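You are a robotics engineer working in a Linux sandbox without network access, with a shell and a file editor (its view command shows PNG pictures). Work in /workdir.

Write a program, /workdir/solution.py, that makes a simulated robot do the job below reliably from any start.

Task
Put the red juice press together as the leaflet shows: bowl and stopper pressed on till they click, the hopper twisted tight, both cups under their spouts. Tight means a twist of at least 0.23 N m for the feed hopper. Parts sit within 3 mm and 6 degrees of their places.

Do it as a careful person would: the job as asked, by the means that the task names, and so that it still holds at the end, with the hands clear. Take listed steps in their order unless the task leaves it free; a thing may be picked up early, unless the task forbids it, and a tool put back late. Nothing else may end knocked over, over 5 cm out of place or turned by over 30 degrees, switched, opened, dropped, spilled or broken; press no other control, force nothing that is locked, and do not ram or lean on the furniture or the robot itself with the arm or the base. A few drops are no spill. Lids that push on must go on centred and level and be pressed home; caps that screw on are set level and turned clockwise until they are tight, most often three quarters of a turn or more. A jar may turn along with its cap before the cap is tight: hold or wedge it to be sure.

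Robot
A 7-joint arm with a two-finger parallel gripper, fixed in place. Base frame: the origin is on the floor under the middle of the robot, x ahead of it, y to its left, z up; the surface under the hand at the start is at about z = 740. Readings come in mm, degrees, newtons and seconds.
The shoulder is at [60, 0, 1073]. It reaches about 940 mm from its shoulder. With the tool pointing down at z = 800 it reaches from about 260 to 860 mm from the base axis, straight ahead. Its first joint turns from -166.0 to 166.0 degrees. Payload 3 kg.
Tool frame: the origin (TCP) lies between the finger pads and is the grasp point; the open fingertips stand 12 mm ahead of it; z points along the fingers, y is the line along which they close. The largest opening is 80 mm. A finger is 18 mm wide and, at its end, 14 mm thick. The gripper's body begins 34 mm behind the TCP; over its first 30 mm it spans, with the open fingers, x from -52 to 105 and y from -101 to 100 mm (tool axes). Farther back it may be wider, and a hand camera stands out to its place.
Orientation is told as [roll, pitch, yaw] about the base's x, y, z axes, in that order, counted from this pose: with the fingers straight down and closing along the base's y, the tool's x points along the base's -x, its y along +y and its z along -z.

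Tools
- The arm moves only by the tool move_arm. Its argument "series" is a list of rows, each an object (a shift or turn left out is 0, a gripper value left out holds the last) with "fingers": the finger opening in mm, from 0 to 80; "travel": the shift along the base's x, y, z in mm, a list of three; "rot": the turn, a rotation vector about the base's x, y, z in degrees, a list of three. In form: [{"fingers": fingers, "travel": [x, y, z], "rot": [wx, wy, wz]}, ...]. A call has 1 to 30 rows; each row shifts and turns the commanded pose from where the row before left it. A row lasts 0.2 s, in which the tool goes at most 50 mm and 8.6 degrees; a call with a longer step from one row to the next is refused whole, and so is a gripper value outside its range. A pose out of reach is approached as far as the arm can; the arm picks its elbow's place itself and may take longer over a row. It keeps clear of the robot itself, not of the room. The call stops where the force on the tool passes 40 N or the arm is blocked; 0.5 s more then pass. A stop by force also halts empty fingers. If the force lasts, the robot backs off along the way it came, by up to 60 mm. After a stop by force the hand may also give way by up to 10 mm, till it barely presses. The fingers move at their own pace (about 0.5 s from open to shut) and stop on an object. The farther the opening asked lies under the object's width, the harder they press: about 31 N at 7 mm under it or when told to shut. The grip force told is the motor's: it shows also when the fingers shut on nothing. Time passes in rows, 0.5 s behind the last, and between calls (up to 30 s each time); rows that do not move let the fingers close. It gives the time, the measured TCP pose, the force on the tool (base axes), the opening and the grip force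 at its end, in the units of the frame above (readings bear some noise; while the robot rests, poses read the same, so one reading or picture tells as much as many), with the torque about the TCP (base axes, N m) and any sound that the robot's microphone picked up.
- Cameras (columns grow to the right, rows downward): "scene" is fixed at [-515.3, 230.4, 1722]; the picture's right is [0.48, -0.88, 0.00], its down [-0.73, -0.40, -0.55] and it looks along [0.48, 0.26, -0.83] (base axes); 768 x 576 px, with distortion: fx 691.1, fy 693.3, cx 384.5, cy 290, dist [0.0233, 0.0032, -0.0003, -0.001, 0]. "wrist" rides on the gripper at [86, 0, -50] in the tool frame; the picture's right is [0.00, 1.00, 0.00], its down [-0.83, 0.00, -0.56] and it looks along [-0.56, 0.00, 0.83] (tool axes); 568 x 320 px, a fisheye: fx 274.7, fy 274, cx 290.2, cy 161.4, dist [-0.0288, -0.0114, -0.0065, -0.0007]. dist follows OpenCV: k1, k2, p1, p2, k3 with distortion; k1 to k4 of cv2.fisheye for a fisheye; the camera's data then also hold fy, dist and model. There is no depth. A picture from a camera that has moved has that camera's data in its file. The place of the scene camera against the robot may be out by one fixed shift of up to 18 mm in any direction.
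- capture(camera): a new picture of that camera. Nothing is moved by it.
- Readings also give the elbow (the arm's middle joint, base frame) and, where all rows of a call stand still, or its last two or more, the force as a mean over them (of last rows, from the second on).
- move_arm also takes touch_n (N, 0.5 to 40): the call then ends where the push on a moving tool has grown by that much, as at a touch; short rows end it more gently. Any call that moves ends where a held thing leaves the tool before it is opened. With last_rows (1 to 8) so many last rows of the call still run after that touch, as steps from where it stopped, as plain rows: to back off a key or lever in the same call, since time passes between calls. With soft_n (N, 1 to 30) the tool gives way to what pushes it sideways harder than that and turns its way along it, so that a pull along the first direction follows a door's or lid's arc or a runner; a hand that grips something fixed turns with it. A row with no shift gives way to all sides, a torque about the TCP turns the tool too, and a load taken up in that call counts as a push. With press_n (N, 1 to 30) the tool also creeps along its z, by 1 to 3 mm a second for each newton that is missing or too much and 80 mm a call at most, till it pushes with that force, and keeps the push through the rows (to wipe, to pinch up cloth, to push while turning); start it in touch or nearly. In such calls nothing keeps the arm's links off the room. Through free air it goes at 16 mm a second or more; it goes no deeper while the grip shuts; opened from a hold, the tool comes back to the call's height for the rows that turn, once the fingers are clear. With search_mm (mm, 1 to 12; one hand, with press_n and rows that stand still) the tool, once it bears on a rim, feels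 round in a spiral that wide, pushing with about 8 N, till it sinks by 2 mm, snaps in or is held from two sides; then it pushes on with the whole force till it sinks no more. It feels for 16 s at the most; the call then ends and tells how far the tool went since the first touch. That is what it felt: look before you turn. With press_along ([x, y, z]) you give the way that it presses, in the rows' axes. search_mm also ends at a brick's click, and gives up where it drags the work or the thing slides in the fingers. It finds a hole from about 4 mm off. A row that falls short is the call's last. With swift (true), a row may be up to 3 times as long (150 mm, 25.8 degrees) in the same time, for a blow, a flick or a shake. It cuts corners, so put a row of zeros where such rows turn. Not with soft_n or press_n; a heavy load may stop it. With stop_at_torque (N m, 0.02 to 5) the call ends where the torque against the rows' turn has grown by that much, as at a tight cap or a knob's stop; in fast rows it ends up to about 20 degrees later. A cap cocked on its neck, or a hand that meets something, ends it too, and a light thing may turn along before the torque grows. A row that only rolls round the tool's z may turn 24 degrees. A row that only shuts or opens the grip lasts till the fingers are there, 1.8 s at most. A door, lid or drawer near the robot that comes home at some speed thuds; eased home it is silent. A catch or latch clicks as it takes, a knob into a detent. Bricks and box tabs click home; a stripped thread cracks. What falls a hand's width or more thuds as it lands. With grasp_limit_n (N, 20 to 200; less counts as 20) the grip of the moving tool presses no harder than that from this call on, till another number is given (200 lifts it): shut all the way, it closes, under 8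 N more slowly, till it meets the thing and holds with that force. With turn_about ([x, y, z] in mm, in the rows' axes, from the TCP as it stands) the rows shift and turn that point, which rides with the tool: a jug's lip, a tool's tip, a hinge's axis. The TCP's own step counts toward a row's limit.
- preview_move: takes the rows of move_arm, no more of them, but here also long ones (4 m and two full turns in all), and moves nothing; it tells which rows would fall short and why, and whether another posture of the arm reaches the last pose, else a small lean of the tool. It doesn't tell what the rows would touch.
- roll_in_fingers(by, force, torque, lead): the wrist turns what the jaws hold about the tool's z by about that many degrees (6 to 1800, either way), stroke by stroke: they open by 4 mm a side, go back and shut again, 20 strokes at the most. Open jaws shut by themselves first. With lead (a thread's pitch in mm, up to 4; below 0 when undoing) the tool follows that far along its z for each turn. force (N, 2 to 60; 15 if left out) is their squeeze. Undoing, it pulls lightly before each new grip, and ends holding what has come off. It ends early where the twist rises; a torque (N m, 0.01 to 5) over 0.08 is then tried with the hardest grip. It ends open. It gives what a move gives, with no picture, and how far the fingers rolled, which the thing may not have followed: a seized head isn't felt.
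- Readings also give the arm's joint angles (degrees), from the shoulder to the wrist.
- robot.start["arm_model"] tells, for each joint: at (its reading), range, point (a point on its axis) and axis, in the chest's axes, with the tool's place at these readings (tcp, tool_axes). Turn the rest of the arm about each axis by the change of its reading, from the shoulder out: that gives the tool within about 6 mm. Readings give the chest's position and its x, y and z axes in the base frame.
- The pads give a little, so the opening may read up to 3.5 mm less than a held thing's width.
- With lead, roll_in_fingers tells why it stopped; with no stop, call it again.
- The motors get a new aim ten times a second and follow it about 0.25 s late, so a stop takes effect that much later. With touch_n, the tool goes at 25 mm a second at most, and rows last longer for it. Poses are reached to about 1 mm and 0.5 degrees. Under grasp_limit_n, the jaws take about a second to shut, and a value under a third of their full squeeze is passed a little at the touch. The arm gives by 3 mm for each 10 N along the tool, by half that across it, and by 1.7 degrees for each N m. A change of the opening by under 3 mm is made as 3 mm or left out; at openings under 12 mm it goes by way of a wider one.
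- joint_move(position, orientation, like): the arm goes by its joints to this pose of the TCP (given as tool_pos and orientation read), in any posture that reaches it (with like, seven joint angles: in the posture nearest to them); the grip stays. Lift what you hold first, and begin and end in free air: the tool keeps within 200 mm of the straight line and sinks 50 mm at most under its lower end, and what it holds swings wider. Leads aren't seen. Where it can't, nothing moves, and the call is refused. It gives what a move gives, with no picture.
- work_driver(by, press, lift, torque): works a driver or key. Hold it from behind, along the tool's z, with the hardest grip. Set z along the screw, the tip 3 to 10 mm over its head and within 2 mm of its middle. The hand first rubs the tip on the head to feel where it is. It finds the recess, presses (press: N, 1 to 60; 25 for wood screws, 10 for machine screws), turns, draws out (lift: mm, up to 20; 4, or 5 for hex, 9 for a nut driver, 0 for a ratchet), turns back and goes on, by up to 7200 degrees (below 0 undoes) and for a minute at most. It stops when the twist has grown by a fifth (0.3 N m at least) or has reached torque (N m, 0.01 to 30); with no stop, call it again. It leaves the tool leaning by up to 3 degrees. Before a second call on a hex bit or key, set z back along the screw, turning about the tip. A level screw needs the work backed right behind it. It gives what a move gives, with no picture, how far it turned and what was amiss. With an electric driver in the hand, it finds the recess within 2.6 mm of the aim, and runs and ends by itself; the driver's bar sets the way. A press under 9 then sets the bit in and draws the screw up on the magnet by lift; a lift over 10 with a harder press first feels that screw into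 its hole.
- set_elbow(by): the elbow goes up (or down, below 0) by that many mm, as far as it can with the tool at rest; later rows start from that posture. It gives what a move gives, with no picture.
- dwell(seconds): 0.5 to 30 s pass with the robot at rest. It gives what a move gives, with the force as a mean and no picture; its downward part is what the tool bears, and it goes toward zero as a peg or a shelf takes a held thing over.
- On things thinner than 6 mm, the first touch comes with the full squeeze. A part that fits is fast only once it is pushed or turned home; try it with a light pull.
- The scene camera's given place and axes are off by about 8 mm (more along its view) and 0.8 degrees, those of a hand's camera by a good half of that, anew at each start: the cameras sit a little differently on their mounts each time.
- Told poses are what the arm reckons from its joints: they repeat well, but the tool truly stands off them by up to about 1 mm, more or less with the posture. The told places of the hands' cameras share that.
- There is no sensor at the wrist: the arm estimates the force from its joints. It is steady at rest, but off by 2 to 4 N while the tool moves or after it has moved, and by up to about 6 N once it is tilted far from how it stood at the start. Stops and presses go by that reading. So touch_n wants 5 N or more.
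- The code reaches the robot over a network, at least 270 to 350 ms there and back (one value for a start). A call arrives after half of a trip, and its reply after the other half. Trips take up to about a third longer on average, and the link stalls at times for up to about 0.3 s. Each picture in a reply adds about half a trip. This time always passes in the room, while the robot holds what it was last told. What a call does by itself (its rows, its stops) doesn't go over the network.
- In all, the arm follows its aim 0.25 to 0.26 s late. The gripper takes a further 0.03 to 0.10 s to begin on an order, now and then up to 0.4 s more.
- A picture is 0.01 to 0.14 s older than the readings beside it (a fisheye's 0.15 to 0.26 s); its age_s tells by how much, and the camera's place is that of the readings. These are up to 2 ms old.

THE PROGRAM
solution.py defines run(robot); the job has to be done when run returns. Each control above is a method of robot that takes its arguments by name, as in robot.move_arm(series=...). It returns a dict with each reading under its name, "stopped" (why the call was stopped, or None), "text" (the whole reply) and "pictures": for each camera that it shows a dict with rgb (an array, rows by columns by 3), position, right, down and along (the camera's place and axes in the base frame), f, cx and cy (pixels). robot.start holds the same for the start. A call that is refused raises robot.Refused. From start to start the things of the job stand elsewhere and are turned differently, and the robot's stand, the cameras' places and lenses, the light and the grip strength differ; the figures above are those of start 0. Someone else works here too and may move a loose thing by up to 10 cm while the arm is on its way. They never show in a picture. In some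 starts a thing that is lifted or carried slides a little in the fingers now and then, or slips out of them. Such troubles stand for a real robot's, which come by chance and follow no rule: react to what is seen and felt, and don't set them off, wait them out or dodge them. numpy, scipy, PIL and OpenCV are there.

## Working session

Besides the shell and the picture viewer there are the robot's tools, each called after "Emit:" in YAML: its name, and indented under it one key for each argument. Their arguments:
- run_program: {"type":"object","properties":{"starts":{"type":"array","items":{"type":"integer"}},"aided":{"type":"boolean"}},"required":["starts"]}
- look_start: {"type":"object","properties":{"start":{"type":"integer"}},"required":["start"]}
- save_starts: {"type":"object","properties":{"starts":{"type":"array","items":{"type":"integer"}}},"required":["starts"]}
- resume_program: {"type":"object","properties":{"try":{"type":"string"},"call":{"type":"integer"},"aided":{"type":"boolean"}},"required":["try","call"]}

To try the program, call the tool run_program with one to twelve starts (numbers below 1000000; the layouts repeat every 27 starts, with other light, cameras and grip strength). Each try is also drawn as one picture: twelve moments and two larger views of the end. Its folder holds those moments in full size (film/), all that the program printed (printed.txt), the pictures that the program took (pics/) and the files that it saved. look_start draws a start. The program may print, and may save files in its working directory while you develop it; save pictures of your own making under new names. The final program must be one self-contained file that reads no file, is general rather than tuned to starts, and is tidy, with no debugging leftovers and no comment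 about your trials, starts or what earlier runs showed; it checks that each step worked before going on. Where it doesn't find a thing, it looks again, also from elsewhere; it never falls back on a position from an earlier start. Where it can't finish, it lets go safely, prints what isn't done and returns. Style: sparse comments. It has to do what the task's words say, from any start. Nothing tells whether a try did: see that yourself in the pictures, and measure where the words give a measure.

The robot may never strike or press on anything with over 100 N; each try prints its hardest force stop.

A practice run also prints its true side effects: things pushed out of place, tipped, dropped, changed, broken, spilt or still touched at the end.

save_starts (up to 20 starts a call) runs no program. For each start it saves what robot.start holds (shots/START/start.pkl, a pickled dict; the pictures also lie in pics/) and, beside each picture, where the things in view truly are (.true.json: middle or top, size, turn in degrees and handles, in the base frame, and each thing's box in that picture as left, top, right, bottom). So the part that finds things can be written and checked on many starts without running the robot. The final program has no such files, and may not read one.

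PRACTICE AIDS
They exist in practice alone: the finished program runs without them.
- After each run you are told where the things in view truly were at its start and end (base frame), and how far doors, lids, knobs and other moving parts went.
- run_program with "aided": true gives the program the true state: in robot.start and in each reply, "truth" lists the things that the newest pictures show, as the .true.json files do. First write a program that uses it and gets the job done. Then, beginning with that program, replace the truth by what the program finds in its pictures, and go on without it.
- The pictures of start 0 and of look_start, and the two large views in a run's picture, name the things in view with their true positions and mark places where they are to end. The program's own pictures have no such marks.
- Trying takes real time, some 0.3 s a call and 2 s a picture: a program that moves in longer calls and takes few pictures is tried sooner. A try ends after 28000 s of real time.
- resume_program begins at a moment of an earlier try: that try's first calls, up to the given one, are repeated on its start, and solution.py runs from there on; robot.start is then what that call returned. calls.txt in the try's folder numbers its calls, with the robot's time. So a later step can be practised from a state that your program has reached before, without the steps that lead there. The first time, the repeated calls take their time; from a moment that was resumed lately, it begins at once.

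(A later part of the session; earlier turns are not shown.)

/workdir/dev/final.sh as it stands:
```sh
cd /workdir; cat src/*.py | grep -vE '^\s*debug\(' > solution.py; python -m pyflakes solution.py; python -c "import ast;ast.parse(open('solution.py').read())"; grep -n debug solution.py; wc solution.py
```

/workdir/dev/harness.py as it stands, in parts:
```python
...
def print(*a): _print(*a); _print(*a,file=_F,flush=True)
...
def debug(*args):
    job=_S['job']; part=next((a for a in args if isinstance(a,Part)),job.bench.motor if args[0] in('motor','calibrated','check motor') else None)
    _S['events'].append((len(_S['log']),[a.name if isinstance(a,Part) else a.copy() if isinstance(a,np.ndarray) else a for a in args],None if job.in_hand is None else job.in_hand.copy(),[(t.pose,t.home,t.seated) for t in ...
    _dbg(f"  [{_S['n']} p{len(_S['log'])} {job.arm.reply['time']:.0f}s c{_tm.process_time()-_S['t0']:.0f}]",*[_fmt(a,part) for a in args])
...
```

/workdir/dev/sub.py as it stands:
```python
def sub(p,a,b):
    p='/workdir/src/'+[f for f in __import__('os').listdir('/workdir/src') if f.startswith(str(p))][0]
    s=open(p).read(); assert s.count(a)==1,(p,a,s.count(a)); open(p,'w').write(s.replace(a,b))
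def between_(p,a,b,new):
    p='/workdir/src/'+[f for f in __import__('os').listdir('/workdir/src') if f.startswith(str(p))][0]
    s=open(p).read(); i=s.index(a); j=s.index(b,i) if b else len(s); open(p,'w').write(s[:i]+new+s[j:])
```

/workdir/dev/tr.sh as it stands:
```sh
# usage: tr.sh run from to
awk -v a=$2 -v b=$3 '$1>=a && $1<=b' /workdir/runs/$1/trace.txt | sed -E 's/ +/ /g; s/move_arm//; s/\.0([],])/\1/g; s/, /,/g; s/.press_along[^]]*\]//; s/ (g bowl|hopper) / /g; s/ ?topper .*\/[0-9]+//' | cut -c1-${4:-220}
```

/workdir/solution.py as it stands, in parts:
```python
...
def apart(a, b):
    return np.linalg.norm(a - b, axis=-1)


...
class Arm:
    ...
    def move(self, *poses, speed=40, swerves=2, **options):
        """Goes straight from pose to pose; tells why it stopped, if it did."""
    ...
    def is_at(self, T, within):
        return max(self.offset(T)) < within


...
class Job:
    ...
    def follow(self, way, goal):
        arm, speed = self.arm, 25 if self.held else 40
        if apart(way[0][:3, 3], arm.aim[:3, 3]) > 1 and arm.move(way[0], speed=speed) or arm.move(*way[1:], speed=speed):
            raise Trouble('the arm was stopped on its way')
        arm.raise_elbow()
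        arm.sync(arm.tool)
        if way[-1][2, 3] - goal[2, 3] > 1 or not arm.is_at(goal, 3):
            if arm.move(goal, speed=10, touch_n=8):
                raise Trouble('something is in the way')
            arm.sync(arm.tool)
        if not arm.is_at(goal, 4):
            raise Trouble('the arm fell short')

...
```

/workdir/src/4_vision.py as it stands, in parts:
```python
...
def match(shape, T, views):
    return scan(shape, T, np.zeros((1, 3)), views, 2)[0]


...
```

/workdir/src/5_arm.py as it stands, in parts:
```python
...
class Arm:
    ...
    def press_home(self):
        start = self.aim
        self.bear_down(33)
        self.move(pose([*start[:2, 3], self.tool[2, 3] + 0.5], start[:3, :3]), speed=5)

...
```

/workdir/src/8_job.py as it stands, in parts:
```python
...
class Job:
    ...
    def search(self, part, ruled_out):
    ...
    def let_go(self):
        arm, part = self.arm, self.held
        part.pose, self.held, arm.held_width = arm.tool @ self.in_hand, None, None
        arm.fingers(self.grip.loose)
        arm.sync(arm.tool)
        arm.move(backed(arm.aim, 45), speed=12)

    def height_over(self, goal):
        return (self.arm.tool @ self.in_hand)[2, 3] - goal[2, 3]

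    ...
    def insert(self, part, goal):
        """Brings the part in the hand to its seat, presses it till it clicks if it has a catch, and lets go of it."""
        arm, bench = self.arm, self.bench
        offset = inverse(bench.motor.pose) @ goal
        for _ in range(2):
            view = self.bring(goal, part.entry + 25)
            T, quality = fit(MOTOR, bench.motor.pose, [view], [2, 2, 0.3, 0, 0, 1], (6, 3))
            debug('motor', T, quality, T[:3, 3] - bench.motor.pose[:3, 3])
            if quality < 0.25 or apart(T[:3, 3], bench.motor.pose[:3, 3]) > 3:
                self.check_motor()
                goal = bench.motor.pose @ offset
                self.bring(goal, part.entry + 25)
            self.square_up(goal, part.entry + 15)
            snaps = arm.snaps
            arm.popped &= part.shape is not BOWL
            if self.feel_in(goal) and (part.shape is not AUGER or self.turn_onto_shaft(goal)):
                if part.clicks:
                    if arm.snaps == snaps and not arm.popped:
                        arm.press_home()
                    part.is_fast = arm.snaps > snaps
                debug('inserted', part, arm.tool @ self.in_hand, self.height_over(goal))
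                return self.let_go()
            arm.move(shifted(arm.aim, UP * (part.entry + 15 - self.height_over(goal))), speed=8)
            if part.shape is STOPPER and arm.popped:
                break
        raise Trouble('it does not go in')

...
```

```bash
cd /workdir; sh dev/tr.sh 067_start150 736 747 330 | sed -E 's/g bowl.*topper/stopper/; s/J \[[^]]*\]//'; sh dev/tr.sh 067_start150 455 465 330 | sed -E 's/topper \[.*\] [-0-9.\/]*//; s/J \[[^]]*\]//'; sh dev/tr.sh 067_start150 558 562 400 | sed -E 's/topper \[.*\] [-0-9.\/]*//; s/J \[[^]]*\]//'
```

```text
736  {'touch_n': 6} [ 0. 0. -29.2] t1302.1 [259.2,563.8,882.5] [0.2,-9.7,-1.2] F [3.5,2.4,0.2] [-0.19,0.26,0.08] o 17.8  [331,561,879] -46.0/0 [339,569,949] 157.0/0 
737  {'touch_n': 10} [ 0. 0. -16.2] t1304.9 [259,563.6,878.8] [0.2,-9.7,-1.2] F [1.8,4,-0.5] [-0.3,0.03,0.11] o 17.8  [331,561,879] -46.0/0 [339,569,949] 157.0/0 
738  {} [-0.1 -0.4 -3. ] t1306.2 [259,563.7,878.7] [0.3,-9.7,-1.3] F [1.6,2.6,4.7] [-0.33,0.03,0.12] o 17.8  [331,561,879] -46.0/0 [339,569,949] 157.0/0 
739  {} [-0.1 -0.4 -3. ] t1307.5 [259,563.6,878.6] [0.5,-9.7,-1.3] F [2,3.1,10.2] [-0.34,0.04,0.12] o 17.8  [331,561,879] -46.0/0 [339,569,949] 157.0/0 
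740  {} [-0.1 -0.4 -3. ] t1308.7 [259,563.7,878.4] [0.6,-9.7,-1.3] F [1.5,0.7,16.5] [-0.36,0.06,0.11] o 17.8  [331,561,879] -46.0/0 [339,569,949] 157.0/0 
741  {} [-0.1 -0.4 -3. ] t1310.0 [259.3,563.4,877.6] [0.5,-9.6,-1.3] F [2.7,1.1,19.7] [-0.35,0.2,0.14] o 17.8  [331,561,879] -46.0/0 [339,569,949] 157.0/0 
742  {} [-0.1 -0.4 -3. ] t1311.2 [259.2,563.1,877.2] [0.8,-9.7,-1.4] F [1,-1.9,26.8] [-0.29,0.09,0.16] o 17.8  [331,561,879] -46.0/0 [339,569,949] 157.0/0 
743  {} [-0.1 -0.3 -2.2] t1312.5 [259.2,563.1,877.2] [0.8,-9.7,-1.4] F [0.5,-3.6,31.2] [-0.32,0.1,0.16] o 17.8  [331,561,879] -46.0/0 [339,569,949] 157.0/0 
744  {} [ 0.7 2.1 15.9] t1314.1 [259.2,563.1,877.5] [0.2,-9.7,-1.2] F [1.1,3.6,-0.8] [-0.19,0.04,0.15] o 17.8  [331,561,879] -46.0/0 [339,569,949] 157.0/0 
745  {} [0 0 0] t1315.3 [259.2,563.1,877.5] [0.2,-9.7,-1.2] F [1.5,3.8,-1.7] [-0.19,0.04,0.15] o 38.0  [331,561,879] -46.0/0 [339,569,949] 157.0/0 snap
746  {} [-7.7 0.1 44.3] t1317.1 [251.7,563,921] [0.2,-9.7,-1.3] F [1.4,0.6,-0.3] [-0.07,0.14,0.11] o 38.0  [331,561,879] -46.0/0 [339,569,949] 157.0/0 
455  {} [-0.2 -0.3 -3. ] t809.5 [339.9,568.2,954.8] [-0.3,-0.1,-176.1] F [2,1.5,5.8] [-0.09,0.09,0.19] o 79.9  [331,560,879] -46.0/0 [339,569,952] -118.0/0 
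456  {} [-0.2 -0.3 -3. ] t810.8 [339.9,568.1,954.7] [-0.1,-0.1,-176.1] F [1.1,0.6,12.3] [-0.25,0.11,0.17] o 79.9  [331,560,879] -46.0/0 [339,569,952] -118.0/0 
457  {} [-0.2 -0.3 -2.7] t812.1 [339.9,568.1,954.6] [-0.1,0,-176.1] F [2.2,-1,17.6] [-0.31,0.19,0.17] o 79.9  [331,560,879] -46.0/0 [339,569,952] -118.0/0 
458  {} [0 0 0] t813.4 [340,568.1,954.6] [-0.1,0,-176.1] F [0.6,-1.1,17.8] [-0.22,0.15,0.17] o 56.8  [331,560,879] -46.0/0 [339,569,952] -118.0/0 
459  {} [0 0 0] t814.5 [339.9,568.1,954.6] [-0.1,-0.1,-176.1] F [2.2,-1.4,17.6] [-0.21,0.2,0.18] o 53.8  [331,560,879] -46.0/0 [339,569,952] -118.0/0 
460  {} [0 0 0] t815.5 [340,568.1,954.6] [-0.1,0,-176.1] F [0.5,-1.1,17.8] [-0.21,0.16,0.16] o 50.8  [331,560,879] -46.0/0 [339,569,952] -118.0/0 
461  {} [0 0 0] t817.0 [339.9,568.1,954.6] [-0.1,0,-176.1] F [2.2,-1.3,17.7] [-0.2,0.19,0.19] o 49.2  [331,560,879] -46.0/0 [339,569,952] -118.0/0 
462  {} [0 0 0] t818.1 [339.9,568.2,954.6] [-0.1,0,-176.1] F [2.3,-1.3,17.7] [-0.21,0.2,0.2] o 48.8  [331,560,879] -46.0/0 [339,569,952] -118.0/0 
463  {} [0 0 0] t819.8 [339.9,568.5,954.5] [-0.2,0,-176.1] F [1.7,1.7,16.2] [-0.19,0.11,0.2] o 48.2  [331,560,879] -46.0/0 [339,569,951] -118.0/0 pop
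464  {} [0.4 0.7 6.3] t821.1 [339.9,568.5,954.5] [-0.2,0,-176.1] F [1.9,2.6,3.5] [-0.05,0.01,0.2] o 48.2  [331,560,879] -46.0/0 [339,569,951] -118.0/0 
465  {} [0 0 0] t822.8 [339.9,568.5,954.5] [-0.1,0,-176.1] F [1,0.1,0.2] [0.08,-0.05,0.21] o 79.9  [331,560,879] -46.0/0 [339,569,951] -118.0/0 
558  {} [0 0 0] t962.7 [339.6,568.7,954.7] [-0.1,-0.2,-176.2] F [-0.7,1.2,17.4] [-0.49,0.04,0.22] o 48.8  [331,561,879] -47.0/0 [339,569,952] -108.0/0 
559  {'press_n': 10,,'stop_at_torque': 0.5} [-0.7 1.5 0. ] t968.7 [339.4,568.4,952.5] [-0.1,-0.3,105.9] F [1.7,-5.7,11.4] [-0.05,0.2,0.23] o 48.8  [331,561,879] -47.0/0 [339,569,950] 174.0/0 
560  {'press_n': 10,,'stop_at_torque': 0.33999999999999997} [0.1 0.3 0. ] t975.6 [339.4,568.4,952.2] [-0.1,-0.3,94] F [0.8,-1.5,10.4] [-0.01,0.08,0.3] o 48.8  [331,561,879] -47.0/0 [339,569,949] 162.0/0 
561  {'press_n': 10,,'stop_at_torque': 0.33999999999999997} [0.1 0.2 0. ] t986.4 [338.7,569.5,951.7] [-0.1,-0.3,82.2] F [2.3,-1,8.7] [0.04,0.33,0.56] o 48.8  [330,562,879] -48.0/0 [339,570,949] 150.0/0 pop
562  {} [0.2 0.4 3.2] t987.5 [338.6,569.4,951.7] [-0.1,-0.3,82.2] F [3,0.6,3.9] [-0.09,0.39,0.32] o 48.8  [330,562,879] -48.0/0 [338,569,949] 150.0/0 
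```

```bash
cd /workdir; grep -vE "check motor|aim|on press|ELBOW|as seen|\] motor" runs/067_start152/debug.txt | cut -c1-200 | awk '/stopper|HEARD|POST|gripped|lowered/' | tail -n 75 | grep -v "bowl bowl" | head -70
```

```text
  [279 p68 507s c78] gripped 13.50 [0.2 0.3 1.7]
  [288 p70 530s c79] lowered 0.79 [ 0.5 -0.5 -0.6] True
  [318 p77 575s c85] gripped 48.30 [1.3 0.2 2.9]
  [327 p79 591s c85] lowered 6.05 [ 1.6 -0.7 -1.6] False
  [357 p84 640s c87] gripped 48.30 [-0.5  2.3 16.5] [0.11, 0.33, 0.05] [ 0.13 -0.11 44.37]
  [382 p88 699s c92] gripped 26.70 [ 0.1  1.2 -0.3]
  [391 p90 718s c92] lowered 0.51 [ 0.3  0.8 -0.3] True
  [425 p100 766s c99] locate stopper <[ 667.3 -376.7  761.3] [ 0. -0. -0.] err[-0.7  0.3 -0.7] tilt 180/180> 0.72
  [430 p101 779s c102] before grasp stopper <[ 667.3 -377.7  761.3] [ 0.  0. -0.] err[-0.7 -0.7 -0.7] tilt 180/180> 0.52 0.38 [-0.04 -1.04  0.08]
  [430 p101 779s c102] grasp stopper <[ 667.2 -376.8  761.3] [ 0. -0. -0.] err[-0.8  0.2 -0.7] tilt 180/180>
  [432 p101 784s c102] gripped 37.80 [ 0.1  0.1 -1.6]
stopper: the grasp did not take
  [460 p108 823s c106] locate stopper <[ 667.4 -376.4  761.3] [-0.  0. -0.] err[-0.6  0.6 -0.7] tilt 180/180> 0.69
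  [465 p109 835s c109] before grasp stopper <[ 667.  -377.5  761.3] [-0.  0. -0.] err[-1.  -0.5 -0.7] tilt 180/180> 0.50 0.39 [-0.41 -1.02  0.01]
  [465 p109 835s c109] grasp stopper <[ 667.4 -376.5  761.3] [-0.  0. -0.] err[-0.6  0.5 -0.7] tilt 180/180>
  [467 p109 840s c109] gripped 37.80 [ 0.2 -0.3 -2.5]
stopper: the grasp did not take
  [494 p116 877s c113] locate stopper <[ 667.4 -376.3  761.3] [ 0.  0. -0.] err[-0.6  0.7 -0.7] tilt 180/180> 0.79
  [499 p117 893s c115] before grasp stopper <[ 667.9 -376.   760.7] [ 0.  0. -0.] err[-0.1  1.  -1.3] tilt 180/180> 0.53 0.34 [ 0.52  0.3  -0.59]
  [499 p117 893s c115] grasp stopper <[ 667.6 -376.5  760.8] [0. 0. 0.] err[-0.4  0.5 -1.2] tilt 180/180>
  [503 p117 900s c115] gripped 17.00 [ 0.6  0.2 -2.2]
  [510 p119 915s c115] inspect stopper <[ 258.2 -486.5  784.3] [-11.6  67.7 -38.7] err[-0.4 -0.1 -7. ] tilt 102/102> 0.31 0.58 [-0.67 -1.3  -6.44]
  [513 p119 926s c116] lowered -6.49 [0.4 1.2 1.6] True
  [540 p126 969s c119] locate stopper <[ 258.6 -486.2  755.3] [-78.1  44.5   0.4] err[ 0.   0.4 -1.7] tilt 90/90> 0.41
  [545 p127 982s c121] before grasp stopper <[ 258.7 -486.2  755.2] [-78.1  44.5   0.4] err[ 0.1  0.4 -1.8] tilt 90/90> 0.70 0.35 [ 0.01 -0.05 -0.13]
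  [545 p127 982s c121] grasp stopper <[ 258.5 -486.2  755.5] [120.2  77.  -44.1] err[ 0.   0.3 -1.8] tilt 91/90>
  [549 p127 989s c121] gripped 16.70 [ 0.6  0.2 -0.5]
  [556 p129 1003s c121] inspect stopper <[ 269.6 -465.3  787.4] [ -63.9 -109.7  127. ] err[ 0.   0.2 -2.6] tilt 90/89> 0.42 0.42 [ 0.1  -0.17 -0.03]
    POSTURE [-14.8  46.2 -47.6 125.5  62.   37.   11.7] room 1 558
  [558 p129 1012s c121] lowered -2.32 [ 0.7  0.7 -0.9] True
    POSTURE [-14.8  46.2 -47.6 125.5  62.   37.   11.7] room 1 559
  [585 p136 1056s c125] locate stopper <[ 269.6 -464.8  754.5] [ 77.  -44.3   0.2] err[-0.8  0.7 -2.3] tilt 89/90> 0.42
  [590 p137 1066s c125] before grasp stopper <[ 270.2 -464.1  754.3] [ 77.  -44.3   0.2] err[-0.2  1.4 -2.4] tilt 89/90> 0.60 0.29 [ 0.59  0.69 -0.14]
  [590 p137 1066s c125] grasp stopper <[ 269.8 -464.5  754.5] [ 76.9 -44.2   0.2] err[-0.6  0.9 -2.3] tilt 89/90>
  [594 p137 1073s c125] gripped 17.00 [ 1.4 -0.5  0.5]
    SLIDE stopper 600 [110.   -0.2  62.7] tilt 72 z 758.0
    HEARD thud 600
stopper: it slipped out of the fingers
  [628 p146 1127s c131] search stopper <[ 263.1 -527.4  740.2] [ 0. -0.  0.] err[-0.9  2.6 -5.8] tilt 0/90> 0.50
  [637 p149 1143s c133] locate stopper <[ 267.4 -539.5  754.8] [-141.2   85.    28.9] err[-0.1  0.9 -2.3] tilt 90/90> 0.40
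  [643 p150 1160s c134] before grasp stopper <[ 267.2 -539.3  754.7] [-141.2   85.    28.9] err[-0.3  1.1 -2.4] tilt 90/90> 0.67 0.33 [-0.2   0.15 -0.1 ]
  [643 p150 1160s c134] grasp stopper <[ 267.4 -539.5  755. ] [-141.2   84.3   28.8] err[-0.2  0.9 -2.2] tilt 91/90>
  [647 p150 1167s c134] gripped 16.70 [ 0.3  0.6 -0.4]
  [654 p152 1182s c135] inspect stopper <[ 269.6 -465.8  787.1] [  -9.8 -106.9   97.4] err[-1.  -0.3 -1.8] tilt 90/89> 0.46 0.47 [ 0.01 -0.13  0.01]
  [656 p152 1191s c135] lowered -2.13 [-0.1  1.2 -1. ] True
  [683 p159 1234s c139] locate stopper <[ 269.9 -465.4  754.6] [ 76.1 -44.8  -0.7] err[-0.7  0.2 -2.1] tilt 88/90> 0.49
  [688 p160 1246s c139] before grasp stopper <[ 270.5 -464.7  754.4] [ 76.1 -44.8  -0.7] err[-0.1  0.8 -2.3] tilt 88/90> 0.55 0.27 [ 0.59  0.65 -0.14]
  [688 p160 1246s c139] grasp stopper <[ 270.  -465.2  754.5] [ 76.1 -44.6  -0.5] err[-0.6  0.4 -2.1] tilt 88/90>
  [692 p160 1252s c139] gripped 17.00 [0.7 0.  3.3]
    SLIDE stopper 697 [ -2.1 -99.1 107.2] tilt 88 z 757.0
    HEARD thud 697
stopper: it slipped out of the fingers
  [724 p169 1307s c145] search stopper <[ 290.8 -484.1  740. ] [ 0. -0. -0.] err[-1.2  2.9 -6. ] tilt 0/90> 0.50
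  [733 p172 1324s c148] locate stopper <[ 296.8 -496.   755.3] [-124.1   80.2   38.9] err[ 0.   0.9 -1.9] tilt 91/90> 0.44
  [738 p173 1334s c149] before grasp stopper <[ 296.5 -496.1  755.2] [-124.1   80.2   38.9] err[-0.3  0.8 -2. ] tilt 91/90> 0.64 0.34 [-0.3  -0.07 -0.07]
  [738 p173 1334s c149] grasp stopper <[ 296.7 -496.1  755.5] [-124.3   79.7   38.3] err[-0.1  0.8 -1.8] tilt 92/90>
  [742 p173 1341s c149] gripped 17.00 [ 1.   0.2 -1.7]
  [749 p175 1356s c149] inspect stopper <[ 269.3 -465.1  786.3] [   0.2 -104.6   90.6] err[-1.2  0.4 -1.7] tilt 90/88> 0.41 0.43 [ 0.14 -0.18 -0.01]
  [751 p175 1365s c149] lowered -1.50 [ 0.5  1.5 -0.1] True
  [776 p182 1406s c154] locate stopper <[ 270.1 -465.4  754.6] [ 76.7 -44.9  -0.5] err[-0.5  0.1 -2.2] tilt 89/90> 0.47
  [781 p183 1417s c154] before grasp stopper <[ 270.7 -464.7  754.5] [ 76.7 -44.9  -0.5] err[ 0.1  0.8 -2.3] tilt 89/90> 0.56 0.29 [ 0.65  0.7  -0.12]
  [781 p183 1417s c154] grasp stopper <[ 270.2 -465.2  755.2] [119.4 -76.7  45.3] err[-0.4  0.4 -2. ] tilt 91/90>
  [785 p183 1423s c154] gripped 17.00 [ 0.8 -0.2  0. ]
  [792 p185 1439s c155] inspect stopper <[ 264.1 -476.1  777.3] [  -1.5   -7.6 -149.9] err[-0.   2.  -0.7] tilt 6/5> 0.45 0.46 [0.   0.13 0.14]
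  [794 p185 1448s c155] lowered -0.60 [-0.1  0.2  0.6] True
  [820 p192 1486s c159] locate stopper <[ 264.  -476.8  746.7] [-0. -0.  0.] err[-1.   1.2 -1.3] tilt 0/0> 0.60
  [825 p193 1496s c162] before grasp stopper <[ 264.  -477.6  746.3] [-0. -0.  0.] err[-1.   0.4 -1.7] tilt 0/0> 0.67 0.37 [-0.05 -0.8  -0.37]
  [825 p193 1496s c162] grasp stopper <[ 264.  -477.   746.1] [ 0. -0.  0.] err[-1.   1.  -1.9] tilt 0/0>
  [829 p193 1503s c162] gripped 17.00 [ 0.   0.7 -0.4]
    SLIDE stopper 835 [-0.   0.8  2.9] tilt 0 z 897.0
```

```bash
cd /workdir; python - <<'E'
exec(open('/workdir/dev/sub.py').read())
sub(8,"""                if part.clicks:
                    if arm.snaps == snaps and not arm.popped:
                        arm.press_home()
                    part.is_fast = arm.snaps > snaps
                debug('inserted', part, arm.tool @ self.in_hand, self.height_over(goal))
                return self.let_go()
""","""                if part.clicks and arm.snaps == snaps and not arm.popped:
                    arm.press_home()
                debug('inserted', part, arm.tool @ self.in_hand, self.height_over(goal))
                self.let_go()
                if part.clicks:
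                    part.is_fast = arm.snaps > snaps
                return
""")
E
sh dev/tr.sh 067_start152 429 434 300 | sed -E 's/\[[0-9]+,-?[0-9]+,[0-9]+\] [-0-9.\/]*//g'; sh dev/tr.sh 067_start152 464 468 300 | sed -E 's/\[[0-9]+,-?[0-9]+,[0-9]+\] [-0-9.\/]*//g';  grep plan runs/067_start152/debug.txt | tail -11 | cut -c1-200; grep -B3 -A12 "fell short" runs/067_start135/debug.txt | cut -c1-160 | head -8;  sh dev/tr.sh 067_start135 105 125 200 | sed -E 's/\[[0-9]+,-?[0-9]+,[0-9]+\] [-0-9.\/]*//g'
```

```text
429  {'touch_n': 8} [ -0. 0.2 -90.4] t779.2 [676.8,-334.6,784.2] [-0.2,50,77.4] F [0.1,0.2,-2.6] [-0.41,0.15,-0.03] o 37.8 J [-15,52,-5,88,-62,54,-51]   
431  {} [-1.6 -6. -4.2] t781.1 [675,-340.4,780.4] [-0.2,50,77.9] F [-0.1,-0.1,-1.4] [-0.17,0.13,-0.13] o 37.8 J [-15,53,-6,88,-62,53,-51]   
432  {'touch_n': 6} [ -6.2 -28.4 -24.4] t783.7 [669.4,-365.6,758.9] [-0.1,50,77.9] F [0.1,0.1,-1.6] [-0.28,0.29,0.11] o 37.8 J [-17,56,-7,85,-63,51,-51]   
433  {} [0 0 0] t784.7 [669.5,-365.4,759] [-0.2,50,77.9] F [0,0.1,-1.5] [-0.28,0.28,0.13] o 37.8 J [-17,56,-7,85,-63,51,-51]   
434  {} [ 7.3 33.7 28.9] t786.2 [676.7,-331.1,788.1] [-0.2,50,77.9] F [0.7,-0.6,-1.7] [-0.17,0.09,-0.3] o 37.8 J [-14,52,-6,89,-62,54,-51]   
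464  {'touch_n': 8} [ -0.1 -0.3 -89.9] t835.2 [681.5,-335.9,783.5] [0.2,49.9,71] F [0.3,0.6,-2.3] [-0.27,0.16,0.09] o 37.8 J [-16,56,-3,82,-57,61,-51]   
466  {} [-1.9 -5.8 -3.5] t837.1 [679.5,-341.8,780.5] [0.2,49.9,71] F [0.6,-0.8,-2.5] [-0.08,0.27,-0.02] o 37.8 J [-17,56,-3,81,-57,61,-51]   
467  {'touch_n': 6} [ -9.5 -27.5 -24.4] t839.7 [671.3,-365.4,758.8] [0.2,49.8,71] F [0.2,-0.3,-2.5] [-0.22,0.23,-0.01] o 37.8 J [-18,59,-4,80,-58,58,-51]   
468  {} [0 0 0] t840.7 [671.4,-365.2,758.9] [0.2,49.9,71] F [0.4,-0.4,-2.9] [-0.24,0.25,-0.02] o 37.8 J [-18,59,-4,80,-58,58,-51]   
  [374 p87 682s c91] plan 73 0.00 10.00 <[ 399.8 -587.3  823.9] [-119.8    8.7   -5. ]> <[ 456.5 -390.9 1003.2] [-103.7    9.7   -2.4]>
  [425 p100 766s c101] plan 12.50 0.00 130.00 <[ 669.  -368.8  755.5] [ 77.7 -48.9  10.6]> <[ 148.8 -651.   768. ] [ 30.   14.  -24.2]>
  [460 p108 823s c108] plan 12.50 0.00 130.00 <[ 670.1 -368.8  755.5] [ 70.9 -47.2  16.4]> <[ 148.8 -651.   768. ] [ 30.   14.  -24.2]>
  [494 p116 877s c115] plan 12.50 0.00 150.00 <[ 669.  -371.3  757.9] [-108.2  -28.5    9.4]> <[ 261.  -480.7  765.7] [-120.    41.6  -24. ]>
  [540 p126 969s c120] plan 19 0.00 90.00 <[ 268.  -469.6  761.3] [60.6  0.1 -0. ]> <[ 260.2 -482.2  763.4] [-120.   -0.   -0.]>
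  [585 p136 1056s c125] plan 12.50 0.00 40.00 <[ 259.5 -482.5  761.7] [-119.8   42.3  -24.3]> <[ 264.2 -481.   769.6] [90.  34.3  0. ]>
  [637 p149 1143s c134] plan 19 0.00 90.00 <[ 261.3 -521.5  760.7] [108.8  -0.2  -0.1]> <[ 260.2 -482.2  763.4] [-120.   -0.   -0.]>
  [683 p159 1234s c139] plan 12.50 0.00 40.00 <[ 259.5 -482.8  761.9] [-120.9   41.4  -24.8]> <[ 264.2 -481.   769.6] [90.  34.3 -0. ]>
  [733 p172 1324s c149] plan 19 0.00 90.00 <[ 288.5 -478.8  761. ] [115.9  -0.8  -0.4]> <[ 260.2 -482.2  763.4] [-120.    0.    0.]>
  [776 p182 1406s c154] plan 12.50 0.00 40.00 <[ 259.7 -483.   761.7] [-120.6   42.1  -24.9]> <[ 264.2 -481.   769.6] [90.  34.3 -0. ]>
  [820 p192 1486s c161] plan 19 0.00 15.00 <[ 264.  -477.7  769. ] [88.6 15.  -0.4]> <[ 536.8 -381.1  877.1] [166.3   3.6  14.6]>
  [103 p33 178s c41] grasp juice cup <[-143.5  317.9  747.7] [-0.  0.  0.] err[-0.5 -0.1 -0.3] tilt 0/0>
  [107 p33 187s c41] gripped 55.40 [-0.5  1.1  0.8]
  [108 p34 187s c41] as seen juice cup <[-143.5  317.5  748.3] [ 0.1 -0.1  0.1] err[-0.5  0.4  0.3] tilt 0/0> 0.54 [-0.01  0.05  0.27]
juice cup: the arm fell short
  [118 p35 211s c41] inspect juice cup <[-185.3  507.6  777. ] [0.1 0.1 1.9] err[-0.3  0.5  0. ] tilt 0/0> 0.51 0.52 [ 0.15 -0.02  0.24]
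  [120 p35 217s c41] lowered 0.72 [-0.4  0.7  2. ] True
  [132 p38 236s c42] check motor <[ 24.3 436.6 739.4] [-0.  -0.   1.8] err[-0.9 -0.4 -0.6] tilt 0/0 yaw -0.2> 0.69
    STOP stopped in row 14: the arm was blocked (arm near the robot's body); the commanded pose is  140
105  {'touch_n': 6} [-11.5 -6.1 -35.7] t183.8 [-143.6,317.1,797.6] [0.2,19.8,28.3] F [-0.3,1.1,0.8] [-0.12,-0.18,0.05] o 76.0 J [136,12,-14,153,62,26,36] [-344,583,789] 87.0/0  
106  {} [0 0 0] t185.6 [-143.6,317.1,797.6] [0.2,19.8,28.3] F [-0.4,1.1,1] [-0.14,-0.19,0.04] o 55.4 J [136,12,-14,153,62,26,36] [-344,583,789] 87.0/0  
107  {} [0 0 0] t186.6 [-143.6,317.1,797.6] [0.2,19.8,28.3] F [-0.5,1.1,0.8] [-0.12,-0.21,0.04] o 55.4 J [136,12,-14,153,62,26,36] [-344,583,789] 87.0/0  
109  {} [ 0. 0. 25.] t189.4 [-143.4,317.3,822.8] [0.2,19.8,28.3] F [-0.6,0,-1.2] [0.35,0.04,-0.14] o 55.4 J [137,6,-15,155,54,27,43] [-344,583,789] 87.0/0  
111  {} [ 0. 0. 90.] t192.3 [-142.7,317,912.2] [0.2,19.8,28.3] F [-0.2,0.9,-1.7] [-0.28,0,0.07] o 55.4 J [135,-12,-18,159,28,36,66] [-344,583,789] 87.0/0  
112  {} [63.3 25.3 6.7] t195.0 [-132.8,322.5,913.3] [4.9,15.1,47.6] F [-2.3,0.1,-0.9] [-0.07,-0.17,0.22] o 55.4 J [157,-16,-43,160,9,34,61] [-344,583,789] 87.0/0  
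113  {} [39.2 9.4 4. ] t198.8 [-102,330.8,916.5] [-9.5,13.8,97.1] F [-1,-1.5,-0.2] [0.01,-0.12,-0.1] o 55.4 J [154,-8,-37,150,-11,54,28] [-344,583,789] 87.0/0  
114  {'touch_n': 8} [ 61. 21.7 -84.1] t200.7 [-92.8,333.8,903.9] [-9.4,15.8,113.9] F [-0.4,-1.7,1.2] [0.25,-0.01,0.19] o 55.4 J [161,-7,-44,150,-16,53,15] [-344,583,789] 87.0/0  
116  {} [-92.9 172.9 13.1] t206.2 [-185.5,506.6,916.1] [0.2,20,30.1] F [0.3,-0.1,-0.9] [0.04,-0.01,0.11] o 55.4 J [133,18,-22,120,35,52,57] [-344,583,789] 87.0/0  
117  {'touch_n': 8} [ -0.1 0.1 -89.5] t210.7 [-185.2,507.2,826.1] [0.2,20,30.2] F [-0.9,0.5,2.1] [-0.1,-0.22,0.17] o 55.4 J [131,29,-19,119,44,44,49] [-344,583,789] 87.0/0  
119  {} [-0.4 -0.5 -4.3] t212.4 [-185.7,506.5,822.6] [-0.2,20.2,29.5] F [0,0.5,0.9] [-0.02,0.08,0.17] o 55.4 J [130,29,-19,119,44,45,49] [-344,583,789] 87.0/0  
120  {'touch_n': 6} [ 0. 0. -37.] t217.0 [-185.7,506.3,797.7] [-0.2,20.2,29.5] F [-0.4,0.7,2] [-0.19,-0.01,0.27] o 55.4 J [129,32,-17,118,46,43,47] [-344,583,789] 87.0/0  
121  {} [0 0 0] t218.2 [-185.7,506.3,797.7] [-0.2,20.2,29.5] F [-0.3,1.1,1.8] [-0.19,0.01,0.28] o 75.6 J [129,32,-17,118,46,43,47] [-344,583,789] 87.0/0  
122  {} [13.4 7.7 42.3] t220.6 [-172,514.4,840] [-0.2,20.2,29.5] F [-1.2,0.4,0.2] [0.02,0.02,-0.09] o 75.6 J [129,27,-19,119,41,46,50] [-344,583,789] 87.0/0  
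124  {} [ 0. 0. 25.] t222.4 [-171.6,513.9,865.2] [-0.2,20.2,29.5] F [-0.4,0.5,-1.2] [-0.02,-0.07,-0.03] o 75.6 J [129,24,-20,120,39,48,52] [-344,583,789] 87.0/0  
125  {} [148. -81.5 103.5] t225.1 [-24,432.4,968.3] [0.2,-0.3,4.6] F [-1.4,0.1,0.4] [0.08,-0.27,-0.09] o 75.6 J [134,-11,-33,146,-10,44,104] [-344,583,789] 87.0/0  
```

```bash
cd /workdir; python - <<'E'
import glob,re
for f in sorted(glob.glob('runs/06*/trace.txt')):
    for l in open(f):
        m=re.match(r"(\d+) move_arm \{'touch_n': 8\} \[(.*?)\]",l)
        if m:
            v=[float(x) for x in m[2].split()]
            if (v[0]**2+v[1]**2)**.5>4: print(f,m[1],v,re.search(r'J \[.*?\]',l)[0] if 'J [' in l else '')
E
```

```text
runs/067_start135/trace.txt 114 [61.0, 21.7, -84.1] J [161, -7, -44, 150, -16, 53, 15]
```

```bash
cd /workdir; python - <<'E'
exec(open('/workdir/dev/sub.py').read())
sub(8,"""        if apart(way[0][:3, 3], arm.aim[:3, 3]) > 1 and arm.move(way[0], speed=speed) or arm.move(*way[1:], speed=speed):
            raise""","""        stopped = not arm.is_at(way[0], 2) and arm.move(way[0], speed=speed) or arm.move(*way[1:], speed=speed)
        if stopped or not arm.is_at(way[-1], 15):
            raise""")
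E
cat > dev/lint.py <<'E'
import ast,re,collections
s=open('/workdir/solution.py').read(); t=ast.parse(s)
words=collections.Counter(re.findall(r'[A-Za-z_]\w*',s))
for n in ast.walk(t):
    if isinstance(n,(ast.FunctionDef,ast.ClassDef)) and words[n.name]<2 and n.name!='run': print('unused def',n.name)
    if isinstance(n,ast.FunctionDef):
        st={x.id for x in ast.walk(n) if isinstance(x,ast.Name) and isinstance(x.ctx,ast.Store)}|{a.arg for a in n.args.args}
        ld={x.id for x in ast.walk(n) if isinstance(x,ast.Name) and isinstance(x.ctx,ast.Load)}
        for v in st-ld-{'_','self'}: print('unused local',n.name,v)
    if isinstance(n,ast.Attribute) and isinstance(n.ctx,ast.Store) and words[n.attr]<2: print('unused attr',n.attr)
for n in t.body:
    if isinstance(n,(ast.Import,ast.ImportFrom)):
        for a in n.names:
            if words[a.asname or a.name]<2: print('unused import',a.name)
    if isinstance(n,ast.Assign):
        for x in ast.walk(n):
            if isinstance(x,ast.Name) and isinstance(x.ctx,ast.Store) and words[x.id]<2: print('unused global',x.id)
print('long lines',sum(len(l)>140 for l in s.splitlines()))
E
sed -i 's/python -m pyflakes solution.py;/python dev\/lint.py;/' dev/final.sh; sh dev/final.sh
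```

```text
long lines 5
 1682 10360 87119 solution.py
```

Emit:
run_program:
  starts: [300,301,302,303,304,305,306,307,308]
  aided: false

```text
start 300: the program ran to its end; ended at 849 s after 499 calls; force stops 0; side effects: none; picture: runs/068_start300/film.png
truly, at the start (base frame, mm): juicer motor middle [406.0, 580.0, 804.0], turned -42.0 degrees; juice cup middle [67.0, 579.0, 784.0], turned -118.0 degrees; pulp cup middle [429.0, 174.0, 782.0], turned -137.0 degrees; wiper cage middle [-6.0, 772.0, 782.0], turned -62.0 degrees; strainer basket middle [631.0, 172.0, 785.0], turned 58.0 degrees; auger middle [524.0, 334.0, 784.0], turned 106.0 degrees; pusher middle [561.0, 420.0, 788.0], turned -42.0 degrees; juicing bowl middle [232.0, 794.0, 789.0], turned 63.0 degrees; feed hopper middle [673.0, 372.0, 785.0], turned -43.0 degrees; spout stopper middle [104.0, 745.0, 759.0], turned 168.0 degrees; white draining board middle [561.0, 299.0, 744.0], turned -42.0 degrees
truly, at the end (base frame, mm): juicer motor middle [369.0, 498.0, 804.0], turned -39.0 degrees; juice cup middle [283.0, 499.0, 788.0], turned 24.0 degrees; pulp cup middle [387.0, 413.0, 788.0], turned 122.0 degrees; pusher middle [386.0, 519.0, 968.0], turned -130.0 degrees; juicing bowl middle [379.0, 510.0, 879.0], turned -39.0 degrees; feed hopper middle [386.0, 519.0, 949.0], turned -74.0 degrees; spout stopper middle [308.0, 504.0, 868.0], turned 36.0 degrees; white draining board middle [561.0, 299.0, 744.0], turned -42.0 degrees
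The juice press is assembled.

start 301: the program ran to its end; ended at 798 s after 454 calls; force stops 0; side effects: none; picture: runs/068_start301/film.png
truly, at the start (base frame, mm): juicer motor middle [534.0, -401.0, 804.0], turned -135.0 degrees; juice cup middle [571.0, -117.0, 784.0], turned 64.0 degrees; pulp cup middle [170.0, -447.0, 784.0], turned -1.0 degrees; wiper cage middle [728.0, 3.0, 782.0], turned -120.0 degrees; strainer basket middle [203.0, -554.0, 785.0], turned -138.0 degrees; auger middle [315.0, -519.0, 784.0], turned -29.0 degrees; pusher middle [444.0, -566.0, 788.0], turned 139.0 degrees; juicing bowl middle [796.0, -211.0, 789.0], turned 73.0 degrees; feed hopper middle [353.0, -743.0, 784.0], turned 128.0 degrees; spout stopper middle [687.0, -148.0, 759.0], turned 128.0 degrees; white draining board middle [292.0, -556.0, 744.0], turned -138.0 degrees
truly, at the end (base frame, mm): juicer motor middle [534.0, -401.0, 804.0], turned -135.0 degrees; juice cup middle [543.0, -314.0, 788.0], turned 109.0 degrees; pulp cup middle [446.0, -410.0, 788.0], turned -136.0 degrees; pusher middle [552.0, -420.0, 968.0], turned 61.0 degrees; juicing bowl middle [545.0, -412.0, 879.0], turned -136.0 degrees; feed hopper middle [553.0, -421.0, 949.0], turned 102.0 degrees; spout stopper middle [546.0, -341.0, 868.0], turned -119.0 degrees; white draining board middle [292.0, -556.0, 744.0], turned -138.0 degrees
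The juice press is assembled.

start 302: the program ran to its end; ended at 908 s after 493 calls; force stops 0; side effects: none; picture: runs/068_start302/film.png
truly, at the start (base frame, mm): juicer motor middle [599.0, 182.0, 804.0], turned -87.0 degrees; juice cup middle [455.0, 480.0, 784.0], turned 156.0 degrees; pulp cup middle [377.0, -16.0, 781.0], turned -140.0 degrees; wiper cage middle [513.0, 589.0, 782.0], turned -90.0 degrees; strainer basket middle [528.0, -198.0, 785.0], turned -82.0 degrees; auger middle [558.0, -51.0, 784.0], turned 104.0 degrees; pusher middle [657.0, -34.0, 788.0], turned -82.0 degrees; juicing bowl middle [654.0, 420.0, 789.0], turned 108.0 degrees; feed hopper middle [658.0, -214.0, 785.0], turned 0.0 degrees; spout stopper middle [523.0, 466.0, 759.0], turned -170.0 degrees; white draining board middle [579.0, -126.0, 744.0], turned -82.0 degrees
truly, at the end (base frame, mm): juicer motor middle [522.0, 188.0, 804.0], turned -88.0 degrees; juice cup middle [464.0, 255.0, 788.0], turned -22.0 degrees; pulp cup middle [468.0, 119.0, 788.0], turned 108.0 degrees; pusher middle [549.0, 189.0, 968.0], turned -160.0 degrees; juicing bowl middle [537.0, 189.0, 879.0], turned -88.0 degrees; feed hopper middle [549.0, 189.0, 949.0], turned -14.0 degrees; spout stopper middle [486.0, 238.0, 868.0], turned -44.0 degrees; teal draining board middle [568.0, 491.0, 744.0], turned -99.0 degrees; juicer leaflet middle [891.0, 388.0, 873.0], turned -96.0 degrees
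The juice press is assembled.

start 303: the program ran to its end; ended at 922 s after 510 calls; force stops 0; side effects: none; picture: runs/068_start303/film.png
truly, at the start (base frame, mm): juicer motor middle [393.0, 493.0, 804.0], turned -45.0 degrees; juice cup middle [98.0, 555.0, 784.0], turned 27.0 degrees; pulp cup middle [460.0, 216.0, 784.0], turned -38.0 degrees; wiper cage middle [14.0, 720.0, 782.0], turned -1.0 degrees; strainer basket middle [648.0, 224.0, 785.0], turned -157.0 degrees; auger middle [479.0, 322.0, 784.0], turned 116.0 degrees; pusher middle [582.0, 369.0, 788.0], turned 47.0 degrees; juicing bowl middle [202.0, 795.0, 789.0], turned 103.0 degrees; feed hopper middle [811.0, 299.0, 783.0], turned -87.0 degrees; spout stopper middle [210.0, 531.0, 759.0], turned 88.0 degrees; teal draining board middle [165.0, 672.0, 744.0], turned -48.0 degrees
truly, at the end (base frame, mm): juicer motor middle [393.0, 493.0, 804.0], turned -45.0 degrees; juice cup middle [307.0, 502.0, 788.0], turned -139.0 degrees; pulp cup middle [403.0, 407.0, 788.0], turned -88.0 degrees; pusher middle [412.0, 513.0, 968.0], turned 140.0 degrees; juicing bowl middle [404.0, 504.0, 879.0], turned -45.0 degrees; feed hopper middle [412.0, 513.0, 949.0], turned -1.0 degrees; spout stopper middle [333.0, 505.0, 868.0], turned 117.0 degrees; white draining board middle [615.0, 275.0, 744.0], turned -46.0 degrees
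juice cup: it has moved
The juice press is assembled.

start 304: the program ran to its end; ended at 1172 s after 611 calls; force stops 0; side effects: none; picture: runs/068_start304/film.png
truly, at the start (base frame, mm): juicer motor middle [35.0, 555.0, 804.0], turned -7.0 degrees; juice cup middle [-264.0, 353.0, 784.0], turned -86.0 degrees; pulp cup middle [371.0, 363.0, 784.0], turned -33.0 degrees; wiper cage middle [-380.0, 421.0, 782.0], turned 57.0 degrees; strainer basket middle [506.0, 457.0, 782.0], turned -2.0 degrees; auger middle [380.0, 447.0, 784.0], turned -94.0 degrees; pusher middle [253.0, 572.0, 788.0], turned -80.0 degrees; juicing bowl middle [-345.0, 628.0, 789.0], turned 19.0 degrees; feed hopper middle [473.0, 630.0, 785.0], turned 119.0 degrees; spout stopper middle [-178.0, 457.0, 759.0], turned -66.0 degrees; teal draining board middle [-275.0, 515.0, 744.0], turned 1.0 degrees
truly, at the end (base frame, mm): juicer motor middle [35.0, 555.0, 804.0], turned -7.0 degrees; juice cup middle [-40.0, 508.0, 788.0], turned 79.0 degrees; pulp cup middle [96.0, 493.0, 788.0], turned 105.0 degrees; pusher middle [37.0, 582.0, 968.0], turned -91.0 degrees; juicing bowl middle [36.0, 570.0, 879.0], turned -7.0 degrees; feed hopper middle [38.0, 582.0, 949.0], turned 130.0 degrees; spout stopper middle [-21.0, 527.0, 868.0], turned 102.0 degrees; white draining board middle [345.0, 527.0, 744.0], turned -1.0 degrees
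wiper cage: the arm was stopped on its way
The juice press is assembled.

start 305: the program ran to its end; ended at 1025 s after 578 calls; force stops 1, the hardest at 40 N; side effects: none; picture: runs/068_start305/film.png
truly, at the start (base frame, mm): juicer motor middle [465.0, 550.0, 804.0], turned 50.0 degrees; juice cup middle [81.0, 583.0, 781.0], turned -29.0 degrees; pulp cup middle [384.0, 284.0, 780.0], turned 52.0 degrees; wiper cage middle [48.0, 764.0, 782.0], turned 159.0 degrees; strainer basket middle [672.0, 217.0, 785.0], turned -135.0 degrees; auger middle [555.0, 361.0, 784.0], turned 172.0 degrees; pusher middle [638.0, 414.0, 788.0], turned -46.0 degrees; juicing bowl middle [303.0, 779.0, 789.0], turned -156.0 degrees; feed hopper middle [763.0, 356.0, 785.0], turned 91.0 degrees; spout stopper middle [214.0, 609.0, 759.0], turned 55.0 degrees; teal draining board middle [199.0, 725.0, 744.0], turned -42.0 degrees
truly, at the end (base frame, mm): juicer motor middle [465.0, 550.0, 804.0], turned 50.0 degrees; juice cup middle [464.0, 463.0, 788.0], turned -133.0 degrees; pusher middle [445.0, 568.0, 968.0], turned -37.0 degrees; juicing bowl middle [454.0, 560.0, 879.0], turned 51.0 degrees; feed hopper middle [445.0, 567.0, 949.0], turned -170.0 degrees; spout stopper middle [460.0, 489.0, 868.0], turned -98.0 degrees; teal draining board middle [199.0, 725.0, 744.0], turned -42.0 degrees; white draining board middle [628.0, 294.0, 744.0], turned -46.0 degrees
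bowl: it has moved
The juice press is assembled.

start 306: the program ran to its end; ended at 941 s after 536 calls; force stops 0; side effects: none; picture: runs/068_start306/film.png
truly, at the start (base frame, mm): juicer motor middle [359.0, 587.0, 804.0], turned -40.0 degrees; juice cup middle [30.0, 595.0, 784.0], turned 111.0 degrees; pulp cup middle [347.0, 361.0, 784.0], turned -25.0 degrees; wiper cage middle [16.0, 756.0, 782.0], turned 83.0 degrees; strainer basket middle [538.0, 188.0, 785.0], turned 6.0 degrees; auger middle [448.0, 407.0, 784.0], turned -152.0 degrees; pusher middle [522.0, 468.0, 788.0], turned -3.0 degrees; juicing bowl middle [174.0, 844.0, 789.0], turned -66.0 degrees; feed hopper middle [718.0, 425.0, 783.0], turned 49.0 degrees; spout stopper middle [194.0, 693.0, 759.0], turned -81.0 degrees; white draining board middle [538.0, 343.0, 744.0], turned -53.0 degrees
truly, at the end (base frame, mm): juicer motor middle [359.0, 587.0, 804.0], turned -40.0 degrees; juice cup middle [272.0, 590.0, 788.0], turned -34.0 degrees; pulp cup middle [376.0, 502.0, 788.0], turned 160.0 degrees; pusher middle [376.0, 609.0, 968.0], turned -48.0 degrees; juicing bowl middle [369.0, 599.0, 879.0], turned -40.0 degrees; feed hopper middle [376.0, 608.0, 949.0], turned 64.0 degrees; spout stopper middle [297.0, 594.0, 868.0], turned -145.0 degrees; white draining board middle [538.0, 343.0, 744.0], turned -53.0 degrees
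wiper cage: it does not go in
wiper cage: it has moved
The juice press is assembled.

start 307: the program ran to its end; ended at 804 s after 477 calls; force stops 0; side effects: none; picture: runs/068_start307/film.png
truly, at the start (base frame, mm): juicer motor middle [386.0, 537.0, 804.0], turned -42.0 degrees; juice cup middle [62.0, 579.0, 784.0], turned 179.0 degrees; pulp cup middle [344.0, 265.0, 781.0], turned 34.0 degrees; wiper cage middle [69.0, 839.0, 782.0], turned -13.0 degrees; strainer basket middle [583.0, 149.0, 785.0], turned 13.0 degrees; auger middle [497.0, 337.0, 784.0], turned -50.0 degrees; pusher middle [583.0, 440.0, 788.0], turned -130.0 degrees; juicing bowl middle [253.0, 766.0, 789.0], turned 72.0 degrees; feed hopper middle [763.0, 303.0, 782.0], turned 157.0 degrees; spout stopper middle [215.0, 572.0, 751.0], turned -156.0 degrees; teal draining board middle [139.0, 721.0, 744.0], turned -46.0 degrees
truly, at the end (base frame, mm): juicer motor middle [386.0, 537.0, 804.0], turned -42.0 degrees; juice cup middle [298.0, 542.0, 788.0], turned -23.0 degrees; pulp cup middle [400.0, 451.0, 788.0], turned -78.0 degrees; pusher middle [404.0, 557.0, 968.0], turned -133.0 degrees; juicing bowl middle [397.0, 548.0, 879.0], turned -42.0 degrees; feed hopper middle [404.0, 557.0, 949.0], turned -128.0 degrees; spout stopper middle [325.0, 546.0, 868.0], turned -130.0 degrees; white draining board middle [560.0, 292.0, 744.0], turned -50.0 degrees
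The juice press is assembled.

start 308: the program ran to its end; ended at 839 s after 451 calls; force stops 0; side effects: none; picture: runs/068_start308/film.png
truly, at the start (base frame, mm): juicer motor middle [248.0, 583.0, 804.0], turned 40.0 degrees; juice cup middle [-74.0, 665.0, 784.0], turned -1.0 degrees; pulp cup middle [286.0, 262.0, 782.0], turned -101.0 degrees; wiper cage middle [-75.0, 824.0, 782.0], turned -55.0 degrees; strainer basket middle [523.0, 216.0, 785.0], turned -49.0 degrees; auger middle [359.0, 350.0, 784.0], turned 98.0 degrees; pusher middle [451.0, 500.0, 788.0], turned -101.0 degrees; juicing bowl middle [69.0, 850.0, 789.0], turned -55.0 degrees; feed hopper middle [595.0, 353.0, 785.0], turned 162.0 degrees; spout stopper middle [-16.0, 731.0, 759.0], turned 94.0 degrees; white draining board middle [460.0, 344.0, 744.0], turned -46.0 degrees
truly, at the end (base frame, mm): juicer motor middle [248.0, 583.0, 804.0], turned 40.0 degrees; juice cup middle [231.0, 498.0, 788.0], turned -143.0 degrees; pulp cup middle [335.0, 586.0, 788.0], turned 149.0 degrees; pusher middle [230.0, 604.0, 968.0], turned -100.0 degrees; juicing bowl middle [238.0, 595.0, 879.0], turned 40.0 degrees; feed hopper middle [231.0, 604.0, 949.0], turned -25.0 degrees; spout stopper middle [231.0, 524.0, 868.0], turned -45.0 degrees; white draining board middle [460.0, 344.0, 744.0], turned -46.0 degrees; juicer leaflet middle [333.0, 942.0, 873.0], turned -39.0 degrees
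The juice press is assembled.
```

```bash
cd /workdir; cp solution.py dev/final_v2.py; cat runs/068_start305/printed.txt; grep -c . runs/068_start305/calls.txt; grep -n "set_elbow\|dwell\|joint_move" runs/068_start305/calls.txt | head -5
```

```text
bowl: it has moved
The juice press is assembled.
578
28:28 35.2 s set_elbow
68:68 121.8 s set_elbow
123:123 216.0 s set_elbow
232:232 420.0 s set_elbow
236:236 424.8 s set_elbow
```

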